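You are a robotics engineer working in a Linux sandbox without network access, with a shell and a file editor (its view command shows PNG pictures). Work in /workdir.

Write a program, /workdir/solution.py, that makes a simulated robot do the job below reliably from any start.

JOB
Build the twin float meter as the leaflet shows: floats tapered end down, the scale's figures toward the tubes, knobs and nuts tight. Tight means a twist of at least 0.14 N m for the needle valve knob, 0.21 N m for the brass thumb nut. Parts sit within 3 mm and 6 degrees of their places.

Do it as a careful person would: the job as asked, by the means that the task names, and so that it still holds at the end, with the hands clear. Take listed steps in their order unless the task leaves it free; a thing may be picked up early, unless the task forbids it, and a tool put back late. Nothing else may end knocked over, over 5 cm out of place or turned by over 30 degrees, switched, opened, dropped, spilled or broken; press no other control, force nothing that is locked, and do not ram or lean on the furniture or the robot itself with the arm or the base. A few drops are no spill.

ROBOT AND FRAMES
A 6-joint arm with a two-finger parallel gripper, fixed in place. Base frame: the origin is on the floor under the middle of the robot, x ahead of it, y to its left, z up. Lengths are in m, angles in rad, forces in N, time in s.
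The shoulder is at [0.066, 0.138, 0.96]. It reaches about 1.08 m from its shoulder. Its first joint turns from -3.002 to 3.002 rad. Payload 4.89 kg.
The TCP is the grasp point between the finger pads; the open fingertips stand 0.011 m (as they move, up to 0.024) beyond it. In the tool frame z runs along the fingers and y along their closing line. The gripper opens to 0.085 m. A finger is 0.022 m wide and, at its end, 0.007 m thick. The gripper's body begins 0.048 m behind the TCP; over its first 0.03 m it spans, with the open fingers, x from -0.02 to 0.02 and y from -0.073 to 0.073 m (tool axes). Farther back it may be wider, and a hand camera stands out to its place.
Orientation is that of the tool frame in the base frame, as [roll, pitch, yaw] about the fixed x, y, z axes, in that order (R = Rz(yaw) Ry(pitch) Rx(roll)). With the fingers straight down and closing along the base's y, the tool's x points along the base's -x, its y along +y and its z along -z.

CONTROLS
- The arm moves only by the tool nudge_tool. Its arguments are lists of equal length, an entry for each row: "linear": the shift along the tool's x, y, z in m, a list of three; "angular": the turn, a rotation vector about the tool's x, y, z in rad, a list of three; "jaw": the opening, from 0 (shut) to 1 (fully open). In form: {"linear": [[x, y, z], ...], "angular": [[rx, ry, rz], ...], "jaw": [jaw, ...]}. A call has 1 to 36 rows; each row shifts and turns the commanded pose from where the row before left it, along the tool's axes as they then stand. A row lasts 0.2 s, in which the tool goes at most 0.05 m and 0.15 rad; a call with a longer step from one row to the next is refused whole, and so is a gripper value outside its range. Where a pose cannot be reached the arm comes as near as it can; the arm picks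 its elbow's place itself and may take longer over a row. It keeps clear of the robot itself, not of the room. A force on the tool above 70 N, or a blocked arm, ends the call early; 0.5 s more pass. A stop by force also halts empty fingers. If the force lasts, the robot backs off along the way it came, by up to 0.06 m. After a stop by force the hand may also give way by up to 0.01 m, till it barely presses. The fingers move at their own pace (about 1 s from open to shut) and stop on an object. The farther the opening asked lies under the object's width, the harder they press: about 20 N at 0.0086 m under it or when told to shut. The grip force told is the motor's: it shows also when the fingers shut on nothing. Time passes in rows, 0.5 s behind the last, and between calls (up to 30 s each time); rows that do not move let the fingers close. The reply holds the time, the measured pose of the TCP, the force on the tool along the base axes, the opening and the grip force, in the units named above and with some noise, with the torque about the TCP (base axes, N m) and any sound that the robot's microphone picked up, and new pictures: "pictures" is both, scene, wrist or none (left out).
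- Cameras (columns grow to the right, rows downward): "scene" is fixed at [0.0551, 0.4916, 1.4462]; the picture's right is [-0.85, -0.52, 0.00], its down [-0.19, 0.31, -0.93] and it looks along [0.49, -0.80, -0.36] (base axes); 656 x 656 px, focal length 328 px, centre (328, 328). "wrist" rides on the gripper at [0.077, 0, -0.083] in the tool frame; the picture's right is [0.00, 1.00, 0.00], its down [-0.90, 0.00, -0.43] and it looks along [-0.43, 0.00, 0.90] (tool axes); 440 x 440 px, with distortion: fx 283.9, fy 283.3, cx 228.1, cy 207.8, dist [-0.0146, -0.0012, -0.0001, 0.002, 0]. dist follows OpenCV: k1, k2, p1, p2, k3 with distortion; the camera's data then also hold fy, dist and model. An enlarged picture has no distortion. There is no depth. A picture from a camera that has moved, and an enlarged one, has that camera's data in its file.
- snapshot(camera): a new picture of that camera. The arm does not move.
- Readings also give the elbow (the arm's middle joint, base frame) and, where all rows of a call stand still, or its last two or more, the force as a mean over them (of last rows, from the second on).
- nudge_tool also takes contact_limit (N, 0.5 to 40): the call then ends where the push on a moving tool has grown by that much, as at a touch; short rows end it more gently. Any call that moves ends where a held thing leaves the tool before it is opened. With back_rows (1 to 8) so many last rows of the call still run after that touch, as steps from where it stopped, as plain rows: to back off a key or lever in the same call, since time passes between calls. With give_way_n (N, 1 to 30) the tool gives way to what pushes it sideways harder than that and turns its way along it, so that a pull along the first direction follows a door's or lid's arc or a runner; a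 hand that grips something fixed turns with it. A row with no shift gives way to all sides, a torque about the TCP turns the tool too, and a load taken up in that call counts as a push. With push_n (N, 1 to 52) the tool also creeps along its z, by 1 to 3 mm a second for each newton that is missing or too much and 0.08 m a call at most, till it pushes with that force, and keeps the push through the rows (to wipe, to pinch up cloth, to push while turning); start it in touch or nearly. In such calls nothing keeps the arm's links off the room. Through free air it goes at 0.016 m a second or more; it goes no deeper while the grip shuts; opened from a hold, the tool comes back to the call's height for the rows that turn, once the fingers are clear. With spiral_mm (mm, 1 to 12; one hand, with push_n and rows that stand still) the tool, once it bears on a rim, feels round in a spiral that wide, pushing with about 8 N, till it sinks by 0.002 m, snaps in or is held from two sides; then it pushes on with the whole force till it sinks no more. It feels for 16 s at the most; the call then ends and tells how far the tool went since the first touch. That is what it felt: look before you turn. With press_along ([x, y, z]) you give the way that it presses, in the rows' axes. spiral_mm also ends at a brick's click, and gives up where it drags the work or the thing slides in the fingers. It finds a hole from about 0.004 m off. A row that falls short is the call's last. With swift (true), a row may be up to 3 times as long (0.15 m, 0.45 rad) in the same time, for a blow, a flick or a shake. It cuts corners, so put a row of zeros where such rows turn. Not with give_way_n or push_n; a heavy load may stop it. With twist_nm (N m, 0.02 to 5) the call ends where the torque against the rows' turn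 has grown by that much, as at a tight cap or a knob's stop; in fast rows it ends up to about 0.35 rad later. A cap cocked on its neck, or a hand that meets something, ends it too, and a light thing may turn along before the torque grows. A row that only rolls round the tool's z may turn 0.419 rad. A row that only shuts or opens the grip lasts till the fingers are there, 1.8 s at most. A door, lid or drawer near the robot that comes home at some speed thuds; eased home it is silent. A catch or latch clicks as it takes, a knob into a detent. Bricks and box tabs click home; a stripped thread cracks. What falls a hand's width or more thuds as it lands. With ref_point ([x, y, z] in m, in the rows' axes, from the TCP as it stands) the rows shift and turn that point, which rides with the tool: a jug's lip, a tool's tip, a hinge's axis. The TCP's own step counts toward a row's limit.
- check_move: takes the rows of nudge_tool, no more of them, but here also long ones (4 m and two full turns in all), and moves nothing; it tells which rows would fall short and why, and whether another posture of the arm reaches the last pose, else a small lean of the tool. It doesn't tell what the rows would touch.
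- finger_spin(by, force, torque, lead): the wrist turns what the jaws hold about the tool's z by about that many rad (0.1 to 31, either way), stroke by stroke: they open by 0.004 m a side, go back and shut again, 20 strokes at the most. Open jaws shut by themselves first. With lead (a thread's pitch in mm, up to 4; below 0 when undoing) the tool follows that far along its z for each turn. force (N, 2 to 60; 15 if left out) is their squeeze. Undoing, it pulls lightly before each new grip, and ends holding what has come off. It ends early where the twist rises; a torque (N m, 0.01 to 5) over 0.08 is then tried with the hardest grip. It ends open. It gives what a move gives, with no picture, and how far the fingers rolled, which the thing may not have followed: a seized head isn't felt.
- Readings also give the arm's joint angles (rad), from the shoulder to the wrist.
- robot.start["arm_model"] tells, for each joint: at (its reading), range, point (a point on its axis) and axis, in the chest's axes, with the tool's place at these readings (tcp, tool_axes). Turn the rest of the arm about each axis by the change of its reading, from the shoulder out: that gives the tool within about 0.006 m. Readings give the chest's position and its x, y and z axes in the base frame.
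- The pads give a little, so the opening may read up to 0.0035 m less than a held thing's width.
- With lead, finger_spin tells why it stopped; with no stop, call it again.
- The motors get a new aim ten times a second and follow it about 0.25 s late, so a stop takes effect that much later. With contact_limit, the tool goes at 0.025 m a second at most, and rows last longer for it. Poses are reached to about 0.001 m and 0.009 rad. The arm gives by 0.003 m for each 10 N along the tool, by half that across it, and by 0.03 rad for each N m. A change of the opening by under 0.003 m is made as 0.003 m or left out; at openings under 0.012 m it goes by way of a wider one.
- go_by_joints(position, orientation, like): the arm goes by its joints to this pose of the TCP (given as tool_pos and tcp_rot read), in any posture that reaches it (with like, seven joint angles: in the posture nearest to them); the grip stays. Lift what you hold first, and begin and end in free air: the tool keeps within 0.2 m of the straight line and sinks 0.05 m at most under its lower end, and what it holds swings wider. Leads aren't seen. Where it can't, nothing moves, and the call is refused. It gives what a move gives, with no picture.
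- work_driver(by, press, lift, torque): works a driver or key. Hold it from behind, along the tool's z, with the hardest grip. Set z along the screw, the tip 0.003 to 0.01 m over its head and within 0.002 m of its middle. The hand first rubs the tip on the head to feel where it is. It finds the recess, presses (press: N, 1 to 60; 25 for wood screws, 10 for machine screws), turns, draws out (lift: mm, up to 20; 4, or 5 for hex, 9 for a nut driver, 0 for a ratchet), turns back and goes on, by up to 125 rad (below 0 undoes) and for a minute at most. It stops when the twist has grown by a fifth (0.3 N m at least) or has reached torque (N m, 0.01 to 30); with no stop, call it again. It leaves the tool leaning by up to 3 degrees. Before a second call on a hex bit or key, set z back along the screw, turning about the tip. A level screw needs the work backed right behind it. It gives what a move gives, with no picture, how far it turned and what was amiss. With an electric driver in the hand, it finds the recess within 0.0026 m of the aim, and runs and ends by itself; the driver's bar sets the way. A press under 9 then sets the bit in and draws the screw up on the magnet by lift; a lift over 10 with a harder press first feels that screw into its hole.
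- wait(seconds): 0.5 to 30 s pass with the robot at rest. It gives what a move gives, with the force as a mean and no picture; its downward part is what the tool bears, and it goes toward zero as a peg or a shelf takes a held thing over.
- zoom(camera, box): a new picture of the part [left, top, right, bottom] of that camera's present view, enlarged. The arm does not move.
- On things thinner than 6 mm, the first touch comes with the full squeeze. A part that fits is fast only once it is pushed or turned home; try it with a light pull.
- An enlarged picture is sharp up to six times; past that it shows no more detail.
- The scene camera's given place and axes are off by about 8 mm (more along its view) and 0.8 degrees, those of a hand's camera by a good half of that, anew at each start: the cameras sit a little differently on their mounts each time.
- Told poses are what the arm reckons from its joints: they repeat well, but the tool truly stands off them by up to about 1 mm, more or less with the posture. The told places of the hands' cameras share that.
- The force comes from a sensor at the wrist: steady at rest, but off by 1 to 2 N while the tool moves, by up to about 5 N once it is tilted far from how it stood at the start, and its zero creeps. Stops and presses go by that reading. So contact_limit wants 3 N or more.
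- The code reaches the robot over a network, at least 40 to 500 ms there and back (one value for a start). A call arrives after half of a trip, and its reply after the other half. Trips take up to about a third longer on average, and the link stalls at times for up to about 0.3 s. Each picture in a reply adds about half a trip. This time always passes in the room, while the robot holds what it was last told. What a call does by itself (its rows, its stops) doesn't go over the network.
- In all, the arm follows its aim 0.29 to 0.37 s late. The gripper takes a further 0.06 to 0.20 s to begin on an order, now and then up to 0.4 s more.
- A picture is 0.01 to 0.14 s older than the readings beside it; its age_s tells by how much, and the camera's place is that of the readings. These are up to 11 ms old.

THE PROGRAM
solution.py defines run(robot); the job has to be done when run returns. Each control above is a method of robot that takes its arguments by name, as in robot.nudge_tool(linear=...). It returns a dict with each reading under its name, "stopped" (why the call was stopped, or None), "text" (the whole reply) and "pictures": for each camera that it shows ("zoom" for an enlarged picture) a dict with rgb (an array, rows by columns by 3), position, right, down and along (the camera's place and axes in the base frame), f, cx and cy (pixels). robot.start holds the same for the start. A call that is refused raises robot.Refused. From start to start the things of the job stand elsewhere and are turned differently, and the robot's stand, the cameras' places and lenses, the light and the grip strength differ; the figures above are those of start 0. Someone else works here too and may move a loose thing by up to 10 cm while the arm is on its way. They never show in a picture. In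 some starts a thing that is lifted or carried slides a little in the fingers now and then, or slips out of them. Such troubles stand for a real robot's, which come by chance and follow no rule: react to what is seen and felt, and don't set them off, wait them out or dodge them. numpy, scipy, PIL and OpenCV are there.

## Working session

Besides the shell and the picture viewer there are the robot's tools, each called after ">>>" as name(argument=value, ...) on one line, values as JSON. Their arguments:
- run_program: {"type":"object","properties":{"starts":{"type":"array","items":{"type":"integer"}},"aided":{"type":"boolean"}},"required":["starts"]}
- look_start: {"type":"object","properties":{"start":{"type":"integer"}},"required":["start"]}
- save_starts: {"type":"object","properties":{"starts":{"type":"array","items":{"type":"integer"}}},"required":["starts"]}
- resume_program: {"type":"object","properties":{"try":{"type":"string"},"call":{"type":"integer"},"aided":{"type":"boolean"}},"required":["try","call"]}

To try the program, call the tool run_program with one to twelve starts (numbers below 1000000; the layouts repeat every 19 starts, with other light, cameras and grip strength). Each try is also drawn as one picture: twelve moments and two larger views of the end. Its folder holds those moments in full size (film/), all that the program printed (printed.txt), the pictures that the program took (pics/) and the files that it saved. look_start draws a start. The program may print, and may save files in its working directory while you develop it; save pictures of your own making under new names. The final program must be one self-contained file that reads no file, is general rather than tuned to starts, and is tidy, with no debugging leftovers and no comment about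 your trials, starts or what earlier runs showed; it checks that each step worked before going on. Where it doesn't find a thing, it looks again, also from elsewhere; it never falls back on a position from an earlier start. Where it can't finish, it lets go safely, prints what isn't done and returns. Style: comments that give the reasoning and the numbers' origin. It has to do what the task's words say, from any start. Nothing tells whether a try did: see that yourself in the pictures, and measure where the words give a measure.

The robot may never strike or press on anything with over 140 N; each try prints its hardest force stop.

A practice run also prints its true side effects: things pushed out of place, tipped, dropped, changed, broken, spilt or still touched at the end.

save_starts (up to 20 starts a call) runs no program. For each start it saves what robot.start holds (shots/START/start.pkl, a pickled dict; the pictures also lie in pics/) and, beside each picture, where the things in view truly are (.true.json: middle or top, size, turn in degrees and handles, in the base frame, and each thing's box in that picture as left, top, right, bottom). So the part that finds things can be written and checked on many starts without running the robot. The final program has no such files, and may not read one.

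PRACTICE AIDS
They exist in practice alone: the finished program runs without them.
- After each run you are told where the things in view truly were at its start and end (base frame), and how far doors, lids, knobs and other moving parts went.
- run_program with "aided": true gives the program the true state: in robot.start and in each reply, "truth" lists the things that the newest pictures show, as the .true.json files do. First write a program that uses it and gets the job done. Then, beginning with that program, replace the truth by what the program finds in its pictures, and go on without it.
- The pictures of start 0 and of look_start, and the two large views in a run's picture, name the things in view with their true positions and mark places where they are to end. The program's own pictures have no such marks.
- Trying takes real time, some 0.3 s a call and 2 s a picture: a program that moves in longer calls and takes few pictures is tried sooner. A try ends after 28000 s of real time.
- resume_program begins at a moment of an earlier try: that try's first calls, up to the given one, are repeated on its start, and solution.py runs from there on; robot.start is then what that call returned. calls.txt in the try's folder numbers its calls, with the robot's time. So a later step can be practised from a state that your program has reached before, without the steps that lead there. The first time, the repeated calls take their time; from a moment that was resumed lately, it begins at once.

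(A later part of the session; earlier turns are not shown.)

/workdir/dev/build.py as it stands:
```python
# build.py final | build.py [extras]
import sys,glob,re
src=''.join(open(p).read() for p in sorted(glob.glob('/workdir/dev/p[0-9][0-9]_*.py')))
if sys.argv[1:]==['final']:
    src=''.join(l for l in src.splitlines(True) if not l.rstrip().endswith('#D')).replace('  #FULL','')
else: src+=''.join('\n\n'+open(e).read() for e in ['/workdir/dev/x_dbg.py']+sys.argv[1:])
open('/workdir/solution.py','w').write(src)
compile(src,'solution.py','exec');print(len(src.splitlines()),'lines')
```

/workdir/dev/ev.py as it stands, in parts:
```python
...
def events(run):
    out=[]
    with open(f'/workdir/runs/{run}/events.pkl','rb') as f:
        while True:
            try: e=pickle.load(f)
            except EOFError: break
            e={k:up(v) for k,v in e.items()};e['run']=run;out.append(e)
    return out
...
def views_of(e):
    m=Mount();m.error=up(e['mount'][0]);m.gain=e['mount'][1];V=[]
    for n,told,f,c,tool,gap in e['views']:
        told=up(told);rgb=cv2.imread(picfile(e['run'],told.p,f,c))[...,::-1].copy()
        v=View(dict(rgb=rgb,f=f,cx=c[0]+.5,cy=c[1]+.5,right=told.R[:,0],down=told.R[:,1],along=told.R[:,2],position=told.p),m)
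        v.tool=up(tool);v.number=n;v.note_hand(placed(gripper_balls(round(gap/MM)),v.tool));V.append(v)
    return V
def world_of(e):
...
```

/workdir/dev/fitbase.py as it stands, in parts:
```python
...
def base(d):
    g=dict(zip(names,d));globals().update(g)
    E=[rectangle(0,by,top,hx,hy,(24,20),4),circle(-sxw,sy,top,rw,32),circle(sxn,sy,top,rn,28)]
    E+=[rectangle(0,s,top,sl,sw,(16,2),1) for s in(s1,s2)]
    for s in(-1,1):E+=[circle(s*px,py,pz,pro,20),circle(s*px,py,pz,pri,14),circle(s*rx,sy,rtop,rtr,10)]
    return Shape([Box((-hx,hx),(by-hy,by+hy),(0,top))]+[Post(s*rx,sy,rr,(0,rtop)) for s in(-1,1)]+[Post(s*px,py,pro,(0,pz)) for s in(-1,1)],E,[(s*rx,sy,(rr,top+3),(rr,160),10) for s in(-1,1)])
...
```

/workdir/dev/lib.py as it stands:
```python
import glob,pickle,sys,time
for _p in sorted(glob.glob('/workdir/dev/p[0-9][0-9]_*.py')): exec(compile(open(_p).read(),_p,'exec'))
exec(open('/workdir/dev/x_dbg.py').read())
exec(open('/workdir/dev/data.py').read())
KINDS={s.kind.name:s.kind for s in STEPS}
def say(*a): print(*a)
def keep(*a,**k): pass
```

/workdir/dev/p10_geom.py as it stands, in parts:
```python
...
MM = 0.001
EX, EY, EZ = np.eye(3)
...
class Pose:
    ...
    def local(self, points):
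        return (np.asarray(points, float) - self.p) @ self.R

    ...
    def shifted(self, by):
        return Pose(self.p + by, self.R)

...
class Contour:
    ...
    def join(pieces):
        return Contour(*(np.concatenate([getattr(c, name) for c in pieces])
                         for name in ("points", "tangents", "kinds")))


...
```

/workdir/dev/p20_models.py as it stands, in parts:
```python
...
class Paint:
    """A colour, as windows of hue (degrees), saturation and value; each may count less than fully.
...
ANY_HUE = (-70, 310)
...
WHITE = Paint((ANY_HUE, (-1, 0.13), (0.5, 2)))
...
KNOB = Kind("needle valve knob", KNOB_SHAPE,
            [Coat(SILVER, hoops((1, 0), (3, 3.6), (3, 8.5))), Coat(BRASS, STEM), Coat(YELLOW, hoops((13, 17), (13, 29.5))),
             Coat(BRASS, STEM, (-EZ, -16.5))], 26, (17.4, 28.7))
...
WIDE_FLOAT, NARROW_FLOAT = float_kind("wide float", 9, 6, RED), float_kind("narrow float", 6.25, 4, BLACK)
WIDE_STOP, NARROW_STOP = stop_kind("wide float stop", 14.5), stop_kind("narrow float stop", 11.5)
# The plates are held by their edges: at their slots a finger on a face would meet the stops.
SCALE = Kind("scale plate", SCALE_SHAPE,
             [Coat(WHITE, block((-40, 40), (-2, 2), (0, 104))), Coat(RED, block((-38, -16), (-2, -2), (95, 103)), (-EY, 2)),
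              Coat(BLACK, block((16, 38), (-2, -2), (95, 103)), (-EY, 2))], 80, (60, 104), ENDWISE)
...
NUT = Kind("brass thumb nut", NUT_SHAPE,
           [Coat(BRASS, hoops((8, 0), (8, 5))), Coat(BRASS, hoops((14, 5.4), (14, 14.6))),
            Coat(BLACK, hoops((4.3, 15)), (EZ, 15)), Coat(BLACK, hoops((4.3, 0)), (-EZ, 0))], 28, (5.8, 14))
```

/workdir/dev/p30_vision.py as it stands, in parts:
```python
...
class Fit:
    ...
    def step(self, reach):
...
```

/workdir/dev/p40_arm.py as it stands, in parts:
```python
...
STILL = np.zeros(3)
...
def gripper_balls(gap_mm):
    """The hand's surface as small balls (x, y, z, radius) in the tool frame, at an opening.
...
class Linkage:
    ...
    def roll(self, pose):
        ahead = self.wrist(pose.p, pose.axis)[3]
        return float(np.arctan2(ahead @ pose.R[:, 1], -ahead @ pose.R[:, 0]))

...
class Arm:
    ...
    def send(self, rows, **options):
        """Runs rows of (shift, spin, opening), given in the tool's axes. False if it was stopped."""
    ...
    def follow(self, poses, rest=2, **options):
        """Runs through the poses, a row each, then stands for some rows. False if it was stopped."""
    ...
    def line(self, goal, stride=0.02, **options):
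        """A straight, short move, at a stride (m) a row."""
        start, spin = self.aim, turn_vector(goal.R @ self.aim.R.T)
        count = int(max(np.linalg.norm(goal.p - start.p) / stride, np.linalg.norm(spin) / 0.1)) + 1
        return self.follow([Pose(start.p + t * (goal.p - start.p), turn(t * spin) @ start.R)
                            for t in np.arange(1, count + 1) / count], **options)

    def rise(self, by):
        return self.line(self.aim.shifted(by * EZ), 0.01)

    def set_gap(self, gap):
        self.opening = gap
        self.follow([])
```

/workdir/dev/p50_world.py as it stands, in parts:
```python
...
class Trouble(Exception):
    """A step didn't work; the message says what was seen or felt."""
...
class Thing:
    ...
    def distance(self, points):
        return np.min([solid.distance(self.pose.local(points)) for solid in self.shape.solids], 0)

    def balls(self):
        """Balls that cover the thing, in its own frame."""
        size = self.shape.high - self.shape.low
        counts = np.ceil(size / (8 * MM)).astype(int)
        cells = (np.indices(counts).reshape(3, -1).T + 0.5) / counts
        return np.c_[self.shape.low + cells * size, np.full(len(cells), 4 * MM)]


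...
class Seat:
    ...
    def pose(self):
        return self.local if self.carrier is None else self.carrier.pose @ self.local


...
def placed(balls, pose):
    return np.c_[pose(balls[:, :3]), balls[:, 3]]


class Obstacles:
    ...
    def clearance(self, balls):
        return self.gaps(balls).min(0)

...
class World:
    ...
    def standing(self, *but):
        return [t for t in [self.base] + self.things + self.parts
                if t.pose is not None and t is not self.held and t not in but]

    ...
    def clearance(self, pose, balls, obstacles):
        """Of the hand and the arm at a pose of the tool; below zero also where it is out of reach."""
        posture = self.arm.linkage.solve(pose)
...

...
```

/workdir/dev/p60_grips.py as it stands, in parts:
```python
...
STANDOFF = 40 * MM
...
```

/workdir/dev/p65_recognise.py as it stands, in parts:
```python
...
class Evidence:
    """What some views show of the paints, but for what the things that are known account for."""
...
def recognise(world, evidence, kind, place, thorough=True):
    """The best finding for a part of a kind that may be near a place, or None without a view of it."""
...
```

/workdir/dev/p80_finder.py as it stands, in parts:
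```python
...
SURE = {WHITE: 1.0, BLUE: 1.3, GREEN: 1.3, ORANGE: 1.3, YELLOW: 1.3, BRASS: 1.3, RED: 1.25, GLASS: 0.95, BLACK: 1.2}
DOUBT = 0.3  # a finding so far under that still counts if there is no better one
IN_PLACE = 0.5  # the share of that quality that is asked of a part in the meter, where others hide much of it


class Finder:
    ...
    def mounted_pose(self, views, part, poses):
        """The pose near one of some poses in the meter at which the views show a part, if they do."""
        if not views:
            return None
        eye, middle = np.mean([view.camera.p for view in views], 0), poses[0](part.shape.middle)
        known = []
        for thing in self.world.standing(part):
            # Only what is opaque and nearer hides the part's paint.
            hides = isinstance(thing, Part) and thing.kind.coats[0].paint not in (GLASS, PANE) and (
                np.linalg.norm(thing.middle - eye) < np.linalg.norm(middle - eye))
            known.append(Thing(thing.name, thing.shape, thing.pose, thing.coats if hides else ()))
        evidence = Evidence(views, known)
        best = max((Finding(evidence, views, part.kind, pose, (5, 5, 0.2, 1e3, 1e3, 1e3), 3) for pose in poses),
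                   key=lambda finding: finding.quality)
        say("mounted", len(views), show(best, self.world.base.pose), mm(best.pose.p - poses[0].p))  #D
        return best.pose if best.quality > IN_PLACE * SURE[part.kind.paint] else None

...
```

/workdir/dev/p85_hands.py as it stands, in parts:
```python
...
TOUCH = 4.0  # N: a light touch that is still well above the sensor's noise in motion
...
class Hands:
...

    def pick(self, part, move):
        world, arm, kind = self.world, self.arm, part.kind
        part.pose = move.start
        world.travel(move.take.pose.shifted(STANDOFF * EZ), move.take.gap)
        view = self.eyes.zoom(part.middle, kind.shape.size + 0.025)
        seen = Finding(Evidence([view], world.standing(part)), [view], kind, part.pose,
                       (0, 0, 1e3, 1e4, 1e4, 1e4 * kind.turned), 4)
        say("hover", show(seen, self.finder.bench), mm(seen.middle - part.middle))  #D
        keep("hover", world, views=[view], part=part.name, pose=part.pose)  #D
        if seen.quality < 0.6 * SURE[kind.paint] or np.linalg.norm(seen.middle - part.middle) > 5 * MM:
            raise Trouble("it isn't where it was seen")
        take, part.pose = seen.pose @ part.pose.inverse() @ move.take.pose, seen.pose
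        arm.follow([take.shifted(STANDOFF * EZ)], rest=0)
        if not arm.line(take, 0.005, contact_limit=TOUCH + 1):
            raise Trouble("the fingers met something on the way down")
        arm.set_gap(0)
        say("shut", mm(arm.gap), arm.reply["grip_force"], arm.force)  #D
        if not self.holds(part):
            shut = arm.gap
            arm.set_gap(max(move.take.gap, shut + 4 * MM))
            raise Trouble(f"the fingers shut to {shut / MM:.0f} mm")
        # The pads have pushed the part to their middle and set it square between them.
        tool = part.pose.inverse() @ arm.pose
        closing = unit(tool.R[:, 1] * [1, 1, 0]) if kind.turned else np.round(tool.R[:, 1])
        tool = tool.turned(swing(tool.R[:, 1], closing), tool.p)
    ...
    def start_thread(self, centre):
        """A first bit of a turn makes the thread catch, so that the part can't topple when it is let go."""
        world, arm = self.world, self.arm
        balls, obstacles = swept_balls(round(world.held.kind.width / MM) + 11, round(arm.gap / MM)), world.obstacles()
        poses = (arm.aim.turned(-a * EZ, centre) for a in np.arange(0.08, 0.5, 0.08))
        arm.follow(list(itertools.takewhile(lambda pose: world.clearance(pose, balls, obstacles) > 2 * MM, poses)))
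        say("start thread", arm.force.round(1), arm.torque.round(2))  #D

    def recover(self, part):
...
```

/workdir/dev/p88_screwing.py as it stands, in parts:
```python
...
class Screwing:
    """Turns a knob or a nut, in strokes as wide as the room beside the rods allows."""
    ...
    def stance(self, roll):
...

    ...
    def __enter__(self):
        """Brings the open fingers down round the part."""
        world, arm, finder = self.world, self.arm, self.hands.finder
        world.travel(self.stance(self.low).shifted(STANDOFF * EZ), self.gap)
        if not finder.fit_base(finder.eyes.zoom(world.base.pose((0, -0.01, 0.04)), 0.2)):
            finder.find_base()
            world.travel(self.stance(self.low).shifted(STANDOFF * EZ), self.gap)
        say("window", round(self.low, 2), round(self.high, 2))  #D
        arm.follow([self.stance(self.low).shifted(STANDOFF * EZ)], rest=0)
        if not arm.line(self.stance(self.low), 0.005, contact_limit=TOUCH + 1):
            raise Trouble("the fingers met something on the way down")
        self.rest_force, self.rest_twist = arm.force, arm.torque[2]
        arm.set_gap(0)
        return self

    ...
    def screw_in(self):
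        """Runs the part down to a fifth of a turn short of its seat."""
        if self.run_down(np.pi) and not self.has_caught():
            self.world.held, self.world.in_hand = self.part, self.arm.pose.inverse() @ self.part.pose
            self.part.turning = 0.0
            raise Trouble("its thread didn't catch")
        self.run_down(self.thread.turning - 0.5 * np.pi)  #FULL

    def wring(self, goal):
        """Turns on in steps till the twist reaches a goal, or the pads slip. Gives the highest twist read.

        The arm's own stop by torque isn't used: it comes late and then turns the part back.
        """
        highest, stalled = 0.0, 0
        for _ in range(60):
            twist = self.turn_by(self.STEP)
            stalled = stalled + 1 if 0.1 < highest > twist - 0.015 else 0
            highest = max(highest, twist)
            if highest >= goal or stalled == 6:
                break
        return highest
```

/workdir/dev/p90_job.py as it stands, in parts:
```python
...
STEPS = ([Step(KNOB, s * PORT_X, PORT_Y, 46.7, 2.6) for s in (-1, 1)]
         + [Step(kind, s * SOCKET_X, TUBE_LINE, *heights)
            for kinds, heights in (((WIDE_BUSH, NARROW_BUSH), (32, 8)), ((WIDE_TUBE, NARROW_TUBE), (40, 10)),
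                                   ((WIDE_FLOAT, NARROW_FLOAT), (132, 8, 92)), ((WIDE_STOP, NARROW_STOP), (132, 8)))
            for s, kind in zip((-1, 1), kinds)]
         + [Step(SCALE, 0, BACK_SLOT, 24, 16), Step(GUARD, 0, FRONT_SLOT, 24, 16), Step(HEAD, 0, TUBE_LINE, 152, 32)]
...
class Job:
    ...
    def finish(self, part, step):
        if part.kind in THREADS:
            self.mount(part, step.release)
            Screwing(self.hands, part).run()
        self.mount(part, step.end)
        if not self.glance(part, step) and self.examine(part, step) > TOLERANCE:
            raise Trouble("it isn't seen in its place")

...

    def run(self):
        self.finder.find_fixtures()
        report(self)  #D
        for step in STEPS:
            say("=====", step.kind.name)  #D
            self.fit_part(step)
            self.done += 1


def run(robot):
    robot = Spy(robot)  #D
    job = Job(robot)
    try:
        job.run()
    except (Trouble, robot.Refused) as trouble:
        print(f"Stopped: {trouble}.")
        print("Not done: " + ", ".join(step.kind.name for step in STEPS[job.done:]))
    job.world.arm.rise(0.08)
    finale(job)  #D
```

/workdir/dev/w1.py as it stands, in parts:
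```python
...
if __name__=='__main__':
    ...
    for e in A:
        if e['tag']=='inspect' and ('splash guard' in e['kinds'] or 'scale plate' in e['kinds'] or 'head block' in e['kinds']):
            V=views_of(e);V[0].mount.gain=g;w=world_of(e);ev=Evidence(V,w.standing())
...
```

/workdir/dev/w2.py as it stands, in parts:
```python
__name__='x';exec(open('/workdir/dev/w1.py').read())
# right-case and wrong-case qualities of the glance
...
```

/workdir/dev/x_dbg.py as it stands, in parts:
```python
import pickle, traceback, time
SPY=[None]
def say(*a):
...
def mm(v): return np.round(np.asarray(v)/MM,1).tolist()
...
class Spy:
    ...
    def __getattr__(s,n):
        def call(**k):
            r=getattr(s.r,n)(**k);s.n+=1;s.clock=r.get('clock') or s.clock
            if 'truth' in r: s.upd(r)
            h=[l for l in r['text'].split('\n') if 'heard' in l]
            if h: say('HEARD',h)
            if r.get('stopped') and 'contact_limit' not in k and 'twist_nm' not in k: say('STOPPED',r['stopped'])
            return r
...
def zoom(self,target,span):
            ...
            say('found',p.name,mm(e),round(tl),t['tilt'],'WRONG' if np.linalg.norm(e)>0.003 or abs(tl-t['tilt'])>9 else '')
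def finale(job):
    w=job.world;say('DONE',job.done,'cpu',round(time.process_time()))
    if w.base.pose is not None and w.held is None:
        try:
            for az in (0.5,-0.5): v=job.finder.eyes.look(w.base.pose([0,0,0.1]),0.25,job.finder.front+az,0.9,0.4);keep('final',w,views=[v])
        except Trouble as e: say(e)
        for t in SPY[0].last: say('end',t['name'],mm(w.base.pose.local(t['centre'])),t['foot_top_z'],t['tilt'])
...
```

View /workdir/pics/a.png

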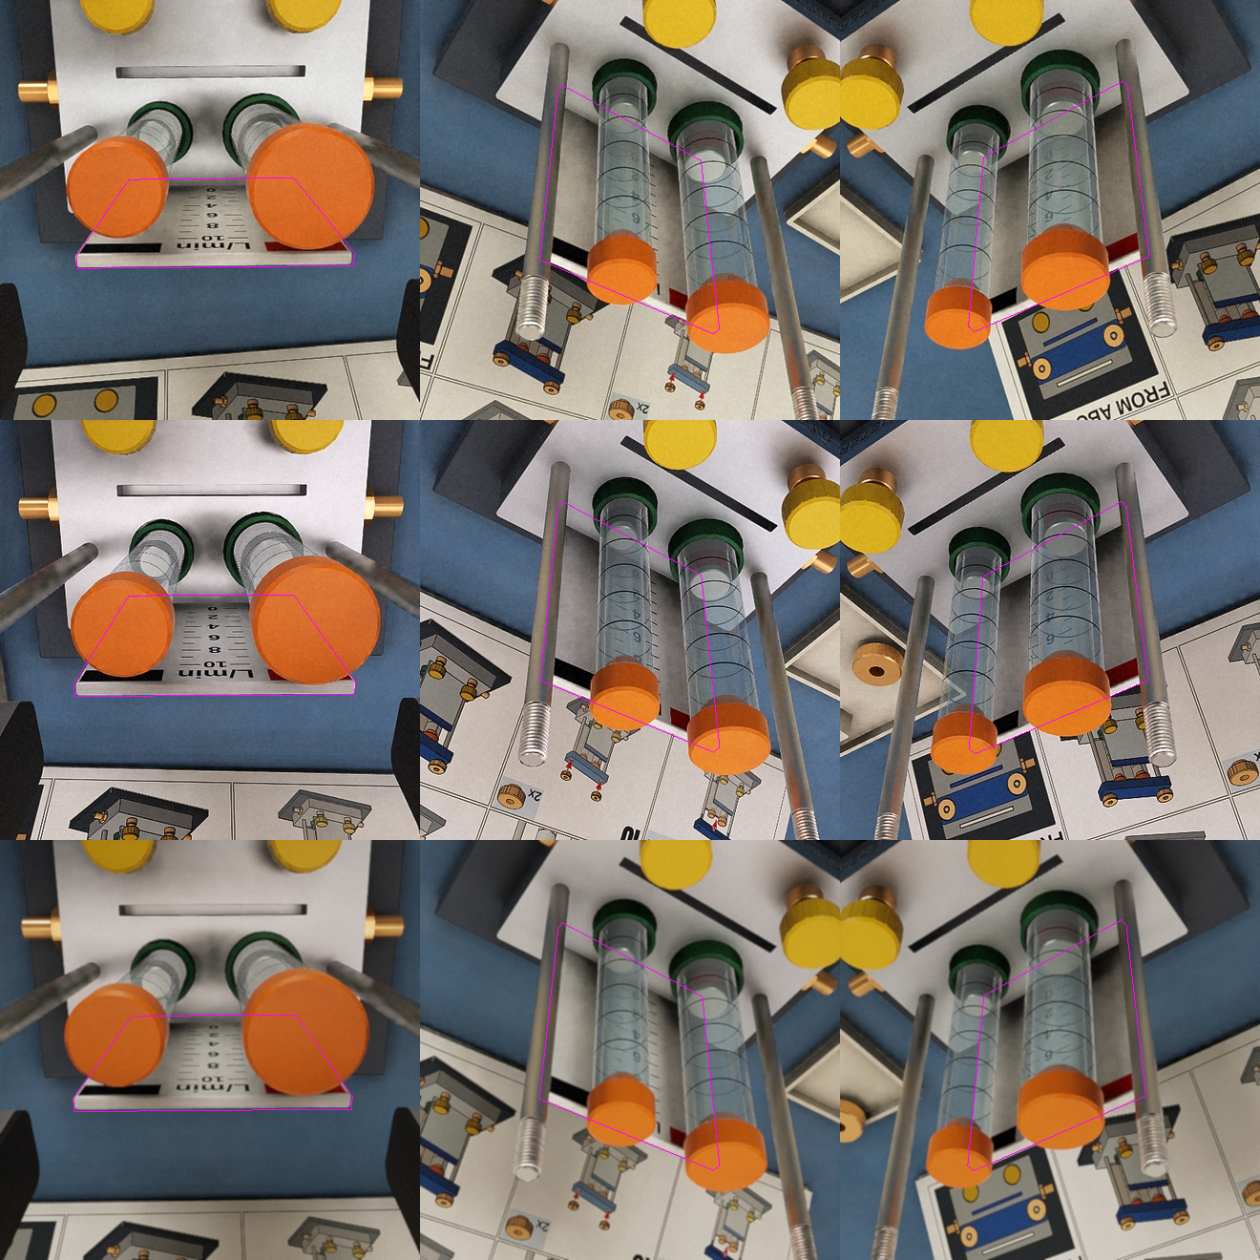

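```bash
cd /workdir; cat > /tmp/sc2.py <<'E'
__name__='x';exec(open('/workdir/dev/w1.py').read())
def fin(w):
    f=Finder.__new__(Finder);f.world=w;return f
out=[]
def say(*a): out.append(' '.join(str(x) for x in a[2:3]).split(' at ')[0].replace('scale plate ',''))
W0=WHITE.windows
for run in ['014_start3','014_start0','014_start7','014_start2','014_start10']:
    A=events(run)
    for extra in ([],[(ANY_HUE,(-1,0.13),(0.2,2),0.8)],[(ANY_HUE,(-1,0.16),(0.2,2),0.8)]):
        WHITE.windows=W0+Paint(*extra).windows;out.clear()
        for i,e in enumerate(A):
            if e['tag'] in('check','examine') and e['part']=='scale plate' and len(out)<3:
                V=views_of(e);w=world_of(e)
                part=[p for p in w.parts if p.name==e['part']][0]
                fin(w).mounted_pose(V,part,[e['pose']])
                if e['tag']=='check':
                    b=[x for x in A[:i] if x['tag']=='check'][-1];fin(w).mounted_pose(views_of(b),part,[e['pose']]);out[-1]='NEG '+out[-1]
            if e['tag']=='examine' and e['part']=='narrow float stop': neg=e
        fin(w).mounted_pose(views_of(neg),part,[part.pose]);out[-1]='NEG '+out[-1]
        for e in A:
            if e['tag']=='inspect' and 'scale plate' in e['kinds'] and e['n']<200:
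                V=views_of(e);w=world_of(e);f=recognise(w,Evidence(V,w.standing()),SCALE,e['place']);out.append('I%.2f'%f.quality if f else 'I-')
        print(run,len(extra),' | '.join(out))
E
OMP_NUM_THREADS=1 python3 /tmp/sc2.py; sed -n '/^class Evidence/,/^class Finding/p' dev/p65_recognise.py
```

```text
014_start3 0 q0.48 c0.08 s0.08 e0.47 n54 | NEG q0.09 c0.00 s0.00 e0.09 n34 | q0.39 c0.10 s0.14 e0.50 n61 | NEG q0.10 c0.09 s0.15 e0.19 n52 | I0.12 | I1.21
014_start3 1 q0.47 c0.12 s0.12 e0.47 n54 | NEG q0.09 c0.00 s0.00 e0.09 n34 | q0.42 c0.45 s0.46 e0.50 n61 | NEG q0.10 c0.23 s0.28 e0.19 n52 | I0.18 | I1.23
014_start3 1 q0.59 c0.25 s0.13 e0.47 n54 | NEG q0.07 c0.00 s0.03 e0.09 n34 | q0.38 c0.54 s0.59 e0.50 n61 | NEG q-0.03 c0.29 s0.53 e0.19 n52 | I0.18 | I1.35
014_start0 0 q0.72 c0.24 s0.08 e0.57 n45 | NEG q0.14 c0.21 s0.25 e0.19 n42 | q0.50 c0.08 s0.08 e0.60 n60 | NEG q0.04 c0.08 s0.27 e0.25 n51 | I1.35
014_start0 1 q0.90 c0.47 s0.14 e0.57 n45 | NEG q0.32 c0.41 s0.28 e0.19 n42 | q0.73 c0.64 s0.36 e0.60 n60 | NEG q0.03 c0.17 s0.38 e0.25 n51 | I1.36
014_start0 1 q0.99 c0.57 s0.14 e0.57 n45 | NEG q0.32 c0.42 s0.29 e0.19 n42 | q0.81 c0.83 s0.46 e0.60 n60 | NEG q-0.04 c0.21 s0.52 e0.25 n51 | I1.37
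014_start7 0 q0.95 c0.41 s0.06 e0.59 n48 | NEG q0.01 c0.24 s0.24 e0.01 n42 | q0.44 c0.22 s0.13 e0.44 n60 | NEG q0.04 c0.08 s0.36 e0.34 n56 | I1.49
014_start7 1 q0.98 c0.49 s0.11 e0.59 n48 | NEG q0.22 c0.45 s0.24 e0.01 n42 | q0.54 c0.63 s0.42 e0.44 n60 | NEG q0.06 c0.20 s0.46 e0.34 n56 | I1.50
014_start7 1 q1.10 c0.63 s0.12 e0.59 n48 | NEG q0.22 c0.45 s0.25 e0.01 n42 | q0.60 c0.80 s0.52 e0.44 n60 | NEG q-0.03 c0.24 s0.62 e0.34 n56 | I1.51
014_start2 0 q0.80 c0.40 s0.02 e0.42 n45 | NEG q0.30 c0.17 s0.22 e0.35 n42 | q0.63 c0.37 s0.21 e0.57 n62 | NEG q0.02 c0.11 s0.28 e0.20 n54 | I1.45
014_start2 1 q0.99 c0.62 s0.06 e0.42 n45 | NEG q0.52 c0.39 s0.22 e0.35 n42 | q0.83 c0.82 s0.43 e0.57 n62 | NEG q0.01 c0.20 s0.38 e0.20 n54 | I1.47
014_start2 1 q0.98 c0.67 s0.11 e0.42 n45 | NEG q0.53 c0.40 s0.22 e0.35 n42 | q0.77 c0.87 s0.54 e0.57 n62 | NEG q-0.06 c0.25 s0.52 e0.20 n54 | I1.48
014_start10 0 q0.81 c0.42 s0.05 e0.45 n47 | NEG q0.20 c0.18 s0.24 e0.26 n41 | q0.46 c0.13 s0.10 e0.51 n61 | NEG q0.09 c0.10 s0.17 e0.20 n50 | I1.38
014_start10 1 q0.99 c0.64 s0.10 e0.45 n47 | NEG q0.47 c0.47 s0.26 e0.26 n41 | q0.53 c0.65 s0.53 e0.51 n61 | NEG q0.07 c0.19 s0.30 e0.20 n50 | I1.40
014_start10 1 q1.04 c0.70 s0.11 e0.45 n47 | NEG q0.48 c0.47 s0.26 e0.26 n41 | q0.57 c0.79 s0.63 e0.51 n61 | NEG q-0.02 c0.23 s0.46 e0.20 n50 | I1.41
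class Evidence:
    """What some views show of the paints, but for what the things that are known account for."""

    def __init__(self, views, known):
        self.views, self.known, self.maps = views, known, {}

    def votes(self, view, paint):
        """For each pixel, from 1 (the paint) to -1 (another); 0 where it tells nothing."""
        if (view, paint) not in self.maps:
            open_to_view = np.ones(view.rgb.shape[:2], np.uint8)
            for thing in self.known:
                for coat in thing.coats:
                    points = thing.pose(coat.points)
                    if coat.paint in (None, paint) and view.camera.local(points)[:, 2].max() > 0.02:
                        cv2.fillConvexPoly(open_to_view, view.outline(points), 0, shift=4)
            self.maps[view, paint] = (2 * view.likeness(paint) - 1) * cv2.erode(open_to_view, np.ones((5, 5)))
        return self.maps[view, paint]

    def spots(self, paint, plan, height, allowed, count=6):
        """The places where the views agree best on a patch of the paint, at about a height."""
        votes = np.array([plan.draw(view, self.votes(view, paint), height) for view in self.views])
        share = np.maximum(votes, 0).sum(0) / np.maximum(np.abs(votes).sum(0), 1.5) * allowed
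        share = cv2.GaussianBlur(share, (0, 0), 3 * MM / plan.cell)
        places = []
        while len(places) < count and share.max() > 0.1:
            # A broad patch gives one place: its middle.
            _, patches = cv2.connectedComponents((share > 0.6 * share.max()).astype(np.uint8))
            patch = patches == patches.flat[share.argmax()]
            places.append(np.r_[plan.places[patch].mean(0), height])
            share[cv2.dilate(patch.astype(np.uint8), np.ones((round(16 * MM / plan.cell) | 1,) * 2)) > 0] = 0
        return places

    def near(self, place, count=4):
        """The views that show a place, one from each standpoint, those that show it best first."""
        def room(view):
            return min(view.side / 2 - np.abs(view.project(place) - view.side / 2).max(), 0.04 * view.scale(place))
        views = sorted((v for v in self.views if v.shows(place, 6) and in_sight(place, v.camera.p, self.known)),
                       key=room, reverse=True)
        return [v for k, v in enumerate(views)
                if all(np.linalg.norm(v.told.p - w.told.p) > 0.01 for w in views[:k])][:count]


class Shadows:
    """Slides a part's outlines, as the views would cast them on the floor, over the paints there."""
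    CELLS = 64

    def __init__(self, evidence, views, kind, place, floor):
        self.kind, self.views, self.place, self.floor = kind, views, place, floor
        self.plan = Plan(place, kind.shape.size * 1.1, kind.shape.size * 2.2 / self.CELLS)
        self.paints = list(dict.fromkeys(coat.paint for coat in kind.coats))
        self.spectra = np.fft.rfft2([[self.plan.draw(view, evidence.votes(view, paint), floor)
                                      for paint in self.paints] for view in views])

    def slide(self, R):
        """The votes that the part gathers in an attitude where it gathers most, and its pose there."""
        pose = Pose(self.place - R @ self.kind.shape.middle, R)
        pose = pose.shifted((self.floor - pose(self.kind.hull)[:, 2].min()) * EZ)
        labels = np.zeros((len(self.views), self.CELLS, self.CELLS), np.uint8)
        for view, drawn in zip(self.views, labels):
            eye = view.camera.p
            for coat in self.kind.coats:
                if coat.shows(pose.local(eye)):
                    rays = pose(coat.points) - eye
                    cast = eye[:2] + rays[:, :2] * (self.floor - eye[2]) / np.minimum(rays[:, 2:], -0.02)
                    cells = np.rint(16 * (cast - self.plan.corner) / self.plan.cell).astype(np.int32)
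                    cv2.fillConvexPoly(drawn, cv2.convexHull(cells), 1 + self.paints.index(coat.paint), shift=4)
        outlines = labels[:, None] == 1 + np.arange(len(self.paints))[:, None, None]
        votes = np.fft.irfft2((self.spectra * np.fft.rfft2(outlines).conj()).sum((0, 1)))
        reach = self.CELLS // 4
        votes = np.roll(votes, (reach, reach), (0, 1))[:2 * reach + 1, :2 * reach + 1]
        row, column = np.unravel_index(votes.argmax(), votes.shape)
        return votes.max(), pose.shifted(np.array([column - reach, row - reach, 0]) * self.plan.cell)

    def polish(self, votes, pose):
        """Tries small turns of the part; one that stands level stays so."""
        for step in (0.16, 0.08, 0.04, 0.02):
            axes = [EZ] + [unit(np.cross(pose.axis, EZ)), pose.axis][:0 if is_level(pose.R) else 2 - self.kind.turned]
            for axis in axes:
                tries = [self.slide(turn(s * step * axis) @ pose.R) for s in (-1, 1)]
                votes, pose = max([(votes, pose)] + tries, key=lambda t: t[0])
        return pose


def rest(world, kind, pose):
    """The pose moved onto the floor that its lowest point is near to."""
    points = pose(kind.hull)
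    lowest = points[points[:, 2] < points[:, 2].min() + 0.5 * MM].mean(0)
    return pose.shifted((world.floor(lowest + 3 * MM * EZ) - points[:, 2].min()) * EZ)


class Finding:
```

```bash
cd /workdir; python3 - <<'E'
p='/workdir/dev/p80_finder.py';s=open(p).read()
s=s.replace('''IN_PLACE = 0.5  # the share of that quality that is asked of a part in the meter, where others hide much of it
''','''# In the meter other parts hide much of a part, and the tubes shade the white scale, so less is asked.
IN_PLACE = {paint: (0.3 if paint is WHITE else 0.5) * sure for paint, sure in SURE.items()}
''').replace("IN_PLACE * SURE[part.kind.paint]","IN_PLACE[part.kind.paint]");open(p,'w').write(s)
E
awk '/===== wide float$/{n++} /===== narrow float$/{n=0} n>=1' runs/014_start3/log.txt | grep -v "  lower" | cut -c1-170 | head -50
```

```text
  1070  344 ===== wide float
  1070  344 plan seat 0.42 grip [0.0, 0.0, 37.6] 0 slant 0
  1076  347 hover wide float q1.04 c0.42 s0.00 e0.62 n120 at [-236.0, -22.0, 16.0] tilt 0 [-0.3, -0.2, -0.0]
  1082  350 shut 17.6 28.8 [-0.6  0.3  0.5]
  1084  352 inhand 0.71 73 [0.66, 0.67, 0.66, 0.52, 0.64] True [-0.0, -0.5, 0.0] [ 0.  0. -0.] gap 17.6
  1089  353 HEARD ['heard: thud']
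  1089  353 STOPPED stopped in row 15: the held thing left the tool; the commanded pose is now the measured one
  1089  353 TROUBLE the arm was stopped on its way: stopped in row 15: the held thing left the tool; the commanded pose is now the measured one ['heard: thud']
  1096  357 base [0.0, -0.1, 0.0] 0.02 0.72 240
  1105  361 mounted 2 wide float q0.47 c0.20 s0.00 e0.27 n276 at [-22.0, 8.0, 131.0] tilt 0 [0.3, 0.1, 79.5]
  1113  365 inspect 2 ['wide float q1.03 c0.98 s0.00 e0.06 n127 at [-45.0, -37.0, 53.0] tilt 34']
  1118  367 inspect 3 []
  1144  397 guesses wide float 10 [(np.float64(1.3), [-0.248, -0.003, 0.013]), (np.float64(1.3), [-0.248, -0.003, 0.013])]
  1155  401 inspect 2 ['wide float q1.43 c0.96 s0.02 e0.49 n253 at [-247.0, -3.0, 13.0] tilt 90']
  1155  401 plan 0 4.93 grip [18.1, 0.0, 29.6] 40 slant 51
  1164  404 hover wide float q1.28 c0.94 s0.02 e0.36 n127 at [-248.0, -3.0, 13.0] tilt 90 [-0.1, 0.3, 0.0]
  1169  406 TROUBLE the fingers met something on the way down []
  1183  412 inspect 2 ['wide float q1.44 c0.95 s0.01 e0.50 n252 at [-248.0, -3.0, 13.0] tilt 91']
  1183  412 plan 0 4.96 grip [18.1, 0.0, 29.6] 40 slant 51
  1191  415 hover wide float q1.28 c0.94 s0.02 e0.36 n127 at [-248.0, -4.0, 13.0] tilt 91 [-0.3, 0.5, 0.0]
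  1196  417 TROUBLE the fingers met something on the way down []
  1210  423 inspect 2 ['wide float q1.44 c0.96 s0.02 e0.50 n249 at [-247.0, -3.0, 14.0] tilt 90']
  1210  423 plan seat 5.98 grip [15.9, 0.0, 33.8] 30 slant 61
  1217  426 hover wide float q1.34 c0.93 s0.03 e0.43 n127 at [-248.0, -3.0, 14.0] tilt 90 [-0.1, 0.4, 0.0]
  1220  428 TROUBLE the fingers met something on the way down []
  1234  434 inspect 2 ['wide float q1.43 c0.95 s0.01 e0.49 n249 at [-247.0, -3.0, 14.0] tilt 90']
  1234  434 plan seat 5.95 grip [15.9, 0.0, 33.8] 30 slant 61
  1242  437 hover wide float q1.31 c0.93 s0.03 e0.41 n129 at [-248.0, -3.0, 14.0] tilt 90 [-0.1, 0.2, 0.0]
  1246  439 TROUBLE the fingers met something on the way down []
  1260  445 inspect 2 ['wide float q1.43 c0.96 s0.02 e0.49 n253 at [-247.0, -3.0, 13.0] tilt 90']
  1260  445 plan 0 4.95 grip [-19.1, 0.0, 30.3] 50 slant 41
  1272  448 hover wide float q1.07 c0.51 s0.01 e0.57 n129 at [-248.0, -2.0, 13.0] tilt 90 [0.9, 0.0, 0.0]
  1278  451 shut 18.0 29.0 [-3.2 -0.1 -1.3]
  1280  453 inhand 0.73 64 [0.6, 0.62, 0.56, 0.6, 0.7] True [0.2, -0.5, 0.0] [-0.   0.  -0.1] gap 18.0
  1299  457 inhand 0.65 63 [0.63, 0.63, 0.57, 0.64, 0.59] True [0.0, -0.2, 0.0] [ 0. -0.  0.] gap 18.0
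  1304  460 feel [0.0, 0.0, 0.0] above 0.6 off [0.9, -0.2, 0.5]
  1319  467 inspect 2 ['wide float q1.46 c0.91 s0.01 e0.56 n250 at [59.0, -158.0, 11.0] tilt 0']
  1319  467 plan seat 0.38 grip [0.0, 0.0, 37.6] 0 slant 0
  1327  470 hover wide float q1.08 c0.45 s0.00 e0.62 n120 at [59.0, -158.0, 11.0] tilt 0 [0.1, 0.1, -0.0]
  1333  473 shut 18.0 28.7 [-1.   0.4  0.4]
  1335  475 inhand 0.69 75 [0.72, 0.72, 0.72, 0.72, 0.7] True [-0.0, -0.6, 0.0] [ 0.   0.2 -0. ] gap 18.0
  1342  478 inhand 0.66 73 [0.71, 0.7, 0.7, 0.71, 0.65] True [-0.3, 0.4, -0.0] [-0.   0.1  0. ] gap 18.0
  1342  479 base [-0.5, 0.1, 0.0] -0.02 0.77 152
  1346  481 feel [0.0, 0.0, 0.0] above -3.5 off [0.7, -0.7, -3.5]
  1350  484 mounted 1 wide float q1.24 c0.77 s0.00 e0.47 n117 at [-22.0, 9.0, 53.0] tilt 0 [0.9, -0.6, 1.4]
  1356  487 base [0.3, -0.1, 0.0] 0.01 0.72 218
  1365  491 mounted 2 wide float q0.64 c0.35 s0.00 e0.30 n274 at [-22.0, 8.0, 53.0] tilt 0 [0.3, -0.3, 1.1]
  1365  491 forced examine 1.1
```

```bash
cd /workdir; sed -n '404,407p;426,429p;448,452p' runs/014_start3/calls.txt; cat > /tmp/fl.py <<'E'
exec(open('/workdir/dev/ev.py').read())
E=events('014_start3');ims=[]
for n in (404,426,448):
    e=[e for e in E if e['tag']=='hover' and e['n']==n][0];w=world_of(e)
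    part=[p for p in w.parts if p.name=='wide float'][0]
    take=e['tool'].shifted(-STANDOFF*EZ);balls=gripper_balls(round(e['gap']/MM))
    P=placed(balls,take)
    print(n,'gap',mm(e['gap']),'lowest',mm((P[:,2]-P[:,3]).min()-0.74),'ball',mm(balls[(P[:,2]-P[:,3]).argmin()]))
    for t in w.standing():
        for so in t.shape.solids:
            d=so.distance(t.pose.local(P[:,:3]))-P[:,3]
            if d.min()<6*MM: print('   ',t.name,type(so).__name__,mm(so.high-so.low),mm(d.min()),mm(balls[d.argmin()]))
    ims.append(cv2.resize(views_of(e)[0].rgb,(400,400)))
e=[e for e in E if e['tag']=='inspect' and e['n']==401][0]
ims2=[cv2.resize(v.rgb,(400,400)) for v in views_of(e)]+[ims[0]*0]
cv2.imwrite('/workdir/pics/a.png',np.vstack([np.hstack(ims),np.hstack(ims2[:3])])[...,::-1])
E
python3 /tmp/fl.py
```

```text
404 1164.7 s zoom
405 1165.9 s nudge_tool
406 1169.2 s nudge_tool
407 1171.4 s nudge_tool
426 1217.2 s zoom
427 1218.4 s nudge_tool
428 1220.5 s nudge_tool
429 1222.7 s nudge_tool
448 1271.8 s zoom
449 1273.1 s nudge_tool
450 1276.1 s nudge_tool
451 1277.7 s nudge_tool
452 1279.9 s nudge_tool
404 gap 29.5 lowest 5.7 ball [-11.0, 21.5, 23.8, 0.0]
    tray Box [250.0, 260.0, 4.0] 1.7 [-11.0, 21.5, 23.8, 0.0]
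    wide float Lathe [18.0, 18.0, 23.0] 5.1 [-3.7, -14.5, 23.8, 0.0]
426 gap 28.8 lowest 5.6 ball [-11.0, 21.5, 23.8, 0.0]
    tray Box [250.0, 260.0, 4.0] 1.6 [-11.0, 21.5, 23.8, 0.0]
    wide float Lathe [18.0, 18.0, 23.0] 5.4 [-6.1, -14.5, 21.4, 0.0]
448 gap 29.2 lowest 4.3 ball [11.0, 21.5, 23.8, 0.0]
    tray Box [250.0, 260.0, 4.0] 0.3 [11.0, 21.5, 23.8, 0.0]
    wide float Lathe [18.0, 18.0, 23.0] 5.0 [6.1, 14.5, 19.0, 0.0]
```

View /workdir/pics/a.png

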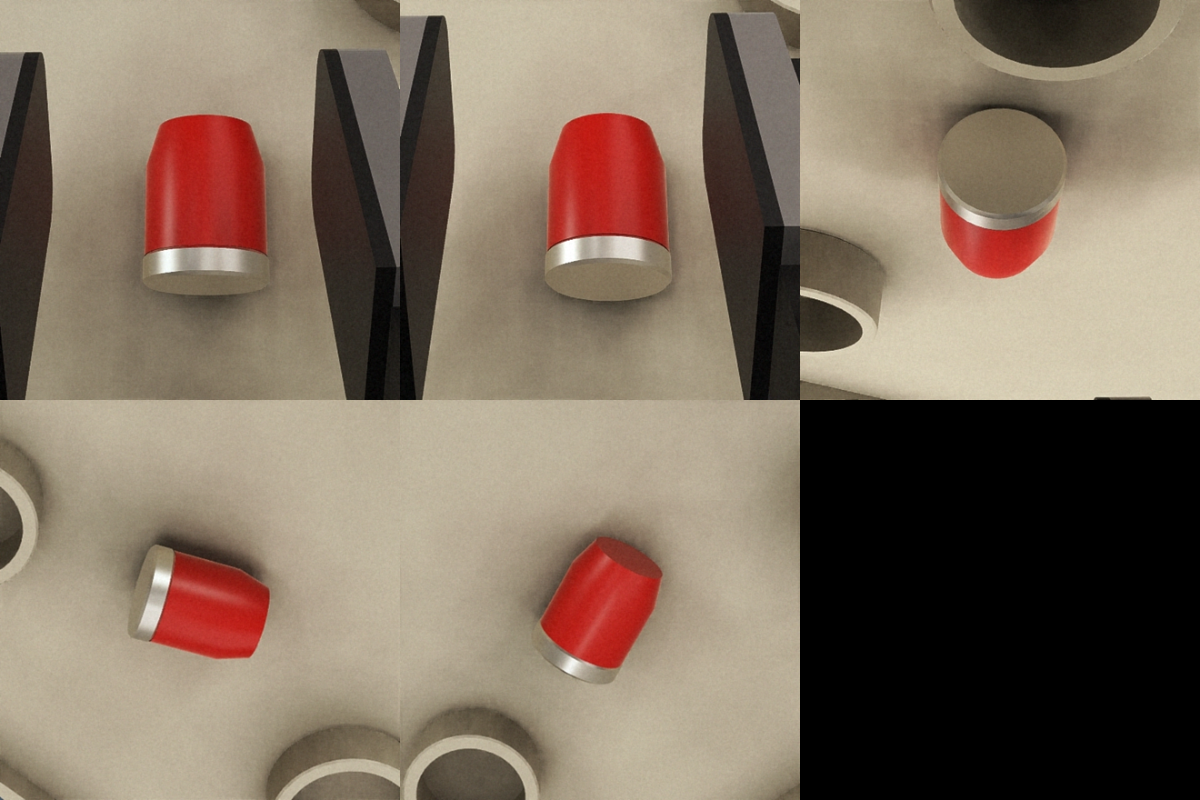

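```bash
cd /workdir; python3 - <<'E'
def sub(p,*pairs):
    p='/workdir/dev/'+p;s=open(p).read()
    for a,b in pairs:
        assert s.count(a)==1,(a,s.count(a))
        s=s.replace(a,b)
    open(p,'w').write(s)
open('/workdir/dev/sub.py','w').write('''def sub(p,*pairs):
    p='/workdir/dev/'+p;s=open(p).read()
    for a,b in pairs:
        assert s.count(a)==1,(a,s.count(a))
        s=s.replace(a,b)
    open(p,'w').write(s)
''')
sub('p85_hands.py',('''        arm.follow([take.shifted(STANDOFF * EZ)], rest=0)
        if not arm.line(take, 0.005, contact_limit=TOUCH + 1):
            raise Trouble("the fingers met something on the way down")
        arm.set_gap(0)
''','''        self.reach_down(take)
        arm.set_gap(0)
'''),('''    def pick(self, part, move):
''','''    def reach_down(self, goal):
        """Lowers the open fingers round a part. The force reading wavers while the tool moves, so
        only a second stop at the same height counts as a touch."""
        arm = self.arm
        arm.follow([goal.shifted(STANDOFF * EZ)], rest=0)
        for _ in range(4):
            before = arm.pose.p[2]
            if arm.line(goal, 0.005, contact_limit=TOUCH + 1):
                return
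            say("reach stop", mm(arm.pose.p - goal.p), arm.force.round(1))  #D
            if before - arm.pose.p[2] < 0.7 * MM:
                break
        if arm.pose.p[2] - goal.p[2] > 2 * MM:
            raise Trouble("the fingers met something on the way down")
        arm.rise(MM)

    def pick(self, part, move):
'''),('''        arm.follow(list(itertools.takewhile(lambda pose: world.clearance(pose, balls, obstacles) > 2 * MM, poses)))
''','''        arm.follow(list(itertools.takewhile(lambda pose: world.clearance(pose, balls, obstacles) > 2 * MM, poses)))
        world.held.turning = 0.0
'''))
sub('p88_screwing.py',('''        arm.follow([self.stance(self.low).shifted(STANDOFF * EZ)], rest=0)
        if not arm.line(self.stance(self.low), 0.005, contact_limit=TOUCH + 1):
            raise Trouble("the fingers met something on the way down")
''','''        self.hands.reach_down(self.stance(self.low))
'''),('''            self.part.turning = 0.0
''',''),('a fifth of a turn short','a quarter of a turn short'),
('''        return highest
''','''        return highest

    def tighten(self):
        """Aims well above the twist that is asked for; a weak grip slips a little before that."""
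        twist = self.wring(self.thread.twist + 0.08)
        say("TIGHT", self.part.name, round(twist, 2))  #D
        if twist < self.thread.twist:
            raise Trouble(f"its twist came to {twist:.2f} N m only")
'''))
sub('p90_job.py',('''            Screwing(self.hands, part).run()
''','''            with Screwing(self.hands, part) as screwing:
                screwing.screw_in()
                if part.kind is KNOB:
                    screwing.tighten()
'''),('''    def run(self):
''','''    def work_on(self, nut, action):
        for attempts_left in (2, 1, 0):
            try:
                with Screwing(self.hands, nut) as screwing:
                    return action(screwing)
            except Trouble as trouble:
                print(f"{nut.name}: {trouble}")
                say("TROUBLE", trouble)  #D
                self.world.arm.rise(STANDOFF)
                if not attempts_left:
                    raise
            finally:  #D
                nut_truth(self)  #D

    def tighten_nuts(self):
        """One nut alone would lever the head up over the nearer tube, so they are drawn down by turns."""
        first, second = (part for part in self.world.parts if part.kind is NUT)
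        for nut in (first, second):
            self.work_on(nut, lambda screwing: screwing.wring(0.1))
        for nut in (first, second, first):
            self.work_on(nut, Screwing.tighten)

    def run(self):
'''),('''            self.done += 1
''','''            self.done += 1
        nut_truth(self)  #D
        self.tighten_nuts()
'''),('''", ".join(step.kind.name for step in STEPS[job.done:]))''','''", ".join([step.kind.name for step in STEPS[job.done:]] + ["tightening the nuts"]))'''))
sub('x_dbg.py',('''        def call(**k):
''','''        def call(**k):
            if s.clock>CAP[0]: raise RuntimeError('time cap')
'''),('SPY=[None]','SPY=[None];CAP=[2700]'),('''def finale(job):''','''def nut_truth(job):
    if not SPY[0].T: return
    job.finder.eyes.zoom(job.world.base.pose((0,0,0.15)),0.3)
    say('truth',[(t['name'].split()[-1],round(mm(job.world.base.pose.local(t['centre']))[0]),t['foot_top_z'],t['tilt'],t['yaw']) for t in SPY[0].last if any(w in t['name'] for w in('nut','head','stop'))])
def finale(job):'''))
E
cat > dev/x_undo.py <<'E'
_finale=finale
def finale(job):
    _finale(job)
    if job.done==len(STEPS):
        w=job.world;arm=w.arm
        for part in [p for p in w.parts if p.kind is NUT][1:]:
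            with Screwing(job.hands,part) as s:
                arm.set_gap(s.gap);arm.line(s.stance(s.high));arm.set_gap(0);nut_truth(job)
                for k in range(18):
                    arm.send([(STILL,-0.05*EZ,0)]+[(STILL,STILL,0)]*2)
                    say('back',round(arm.linkage.roll(arm.pose),3),round(arm.torque[2]-s.rest_twist,2))
                    if k%3==2: nut_truth(job)
E
python3 dev/build.py dev/x_undo.py
```

```text
2452 lines
```

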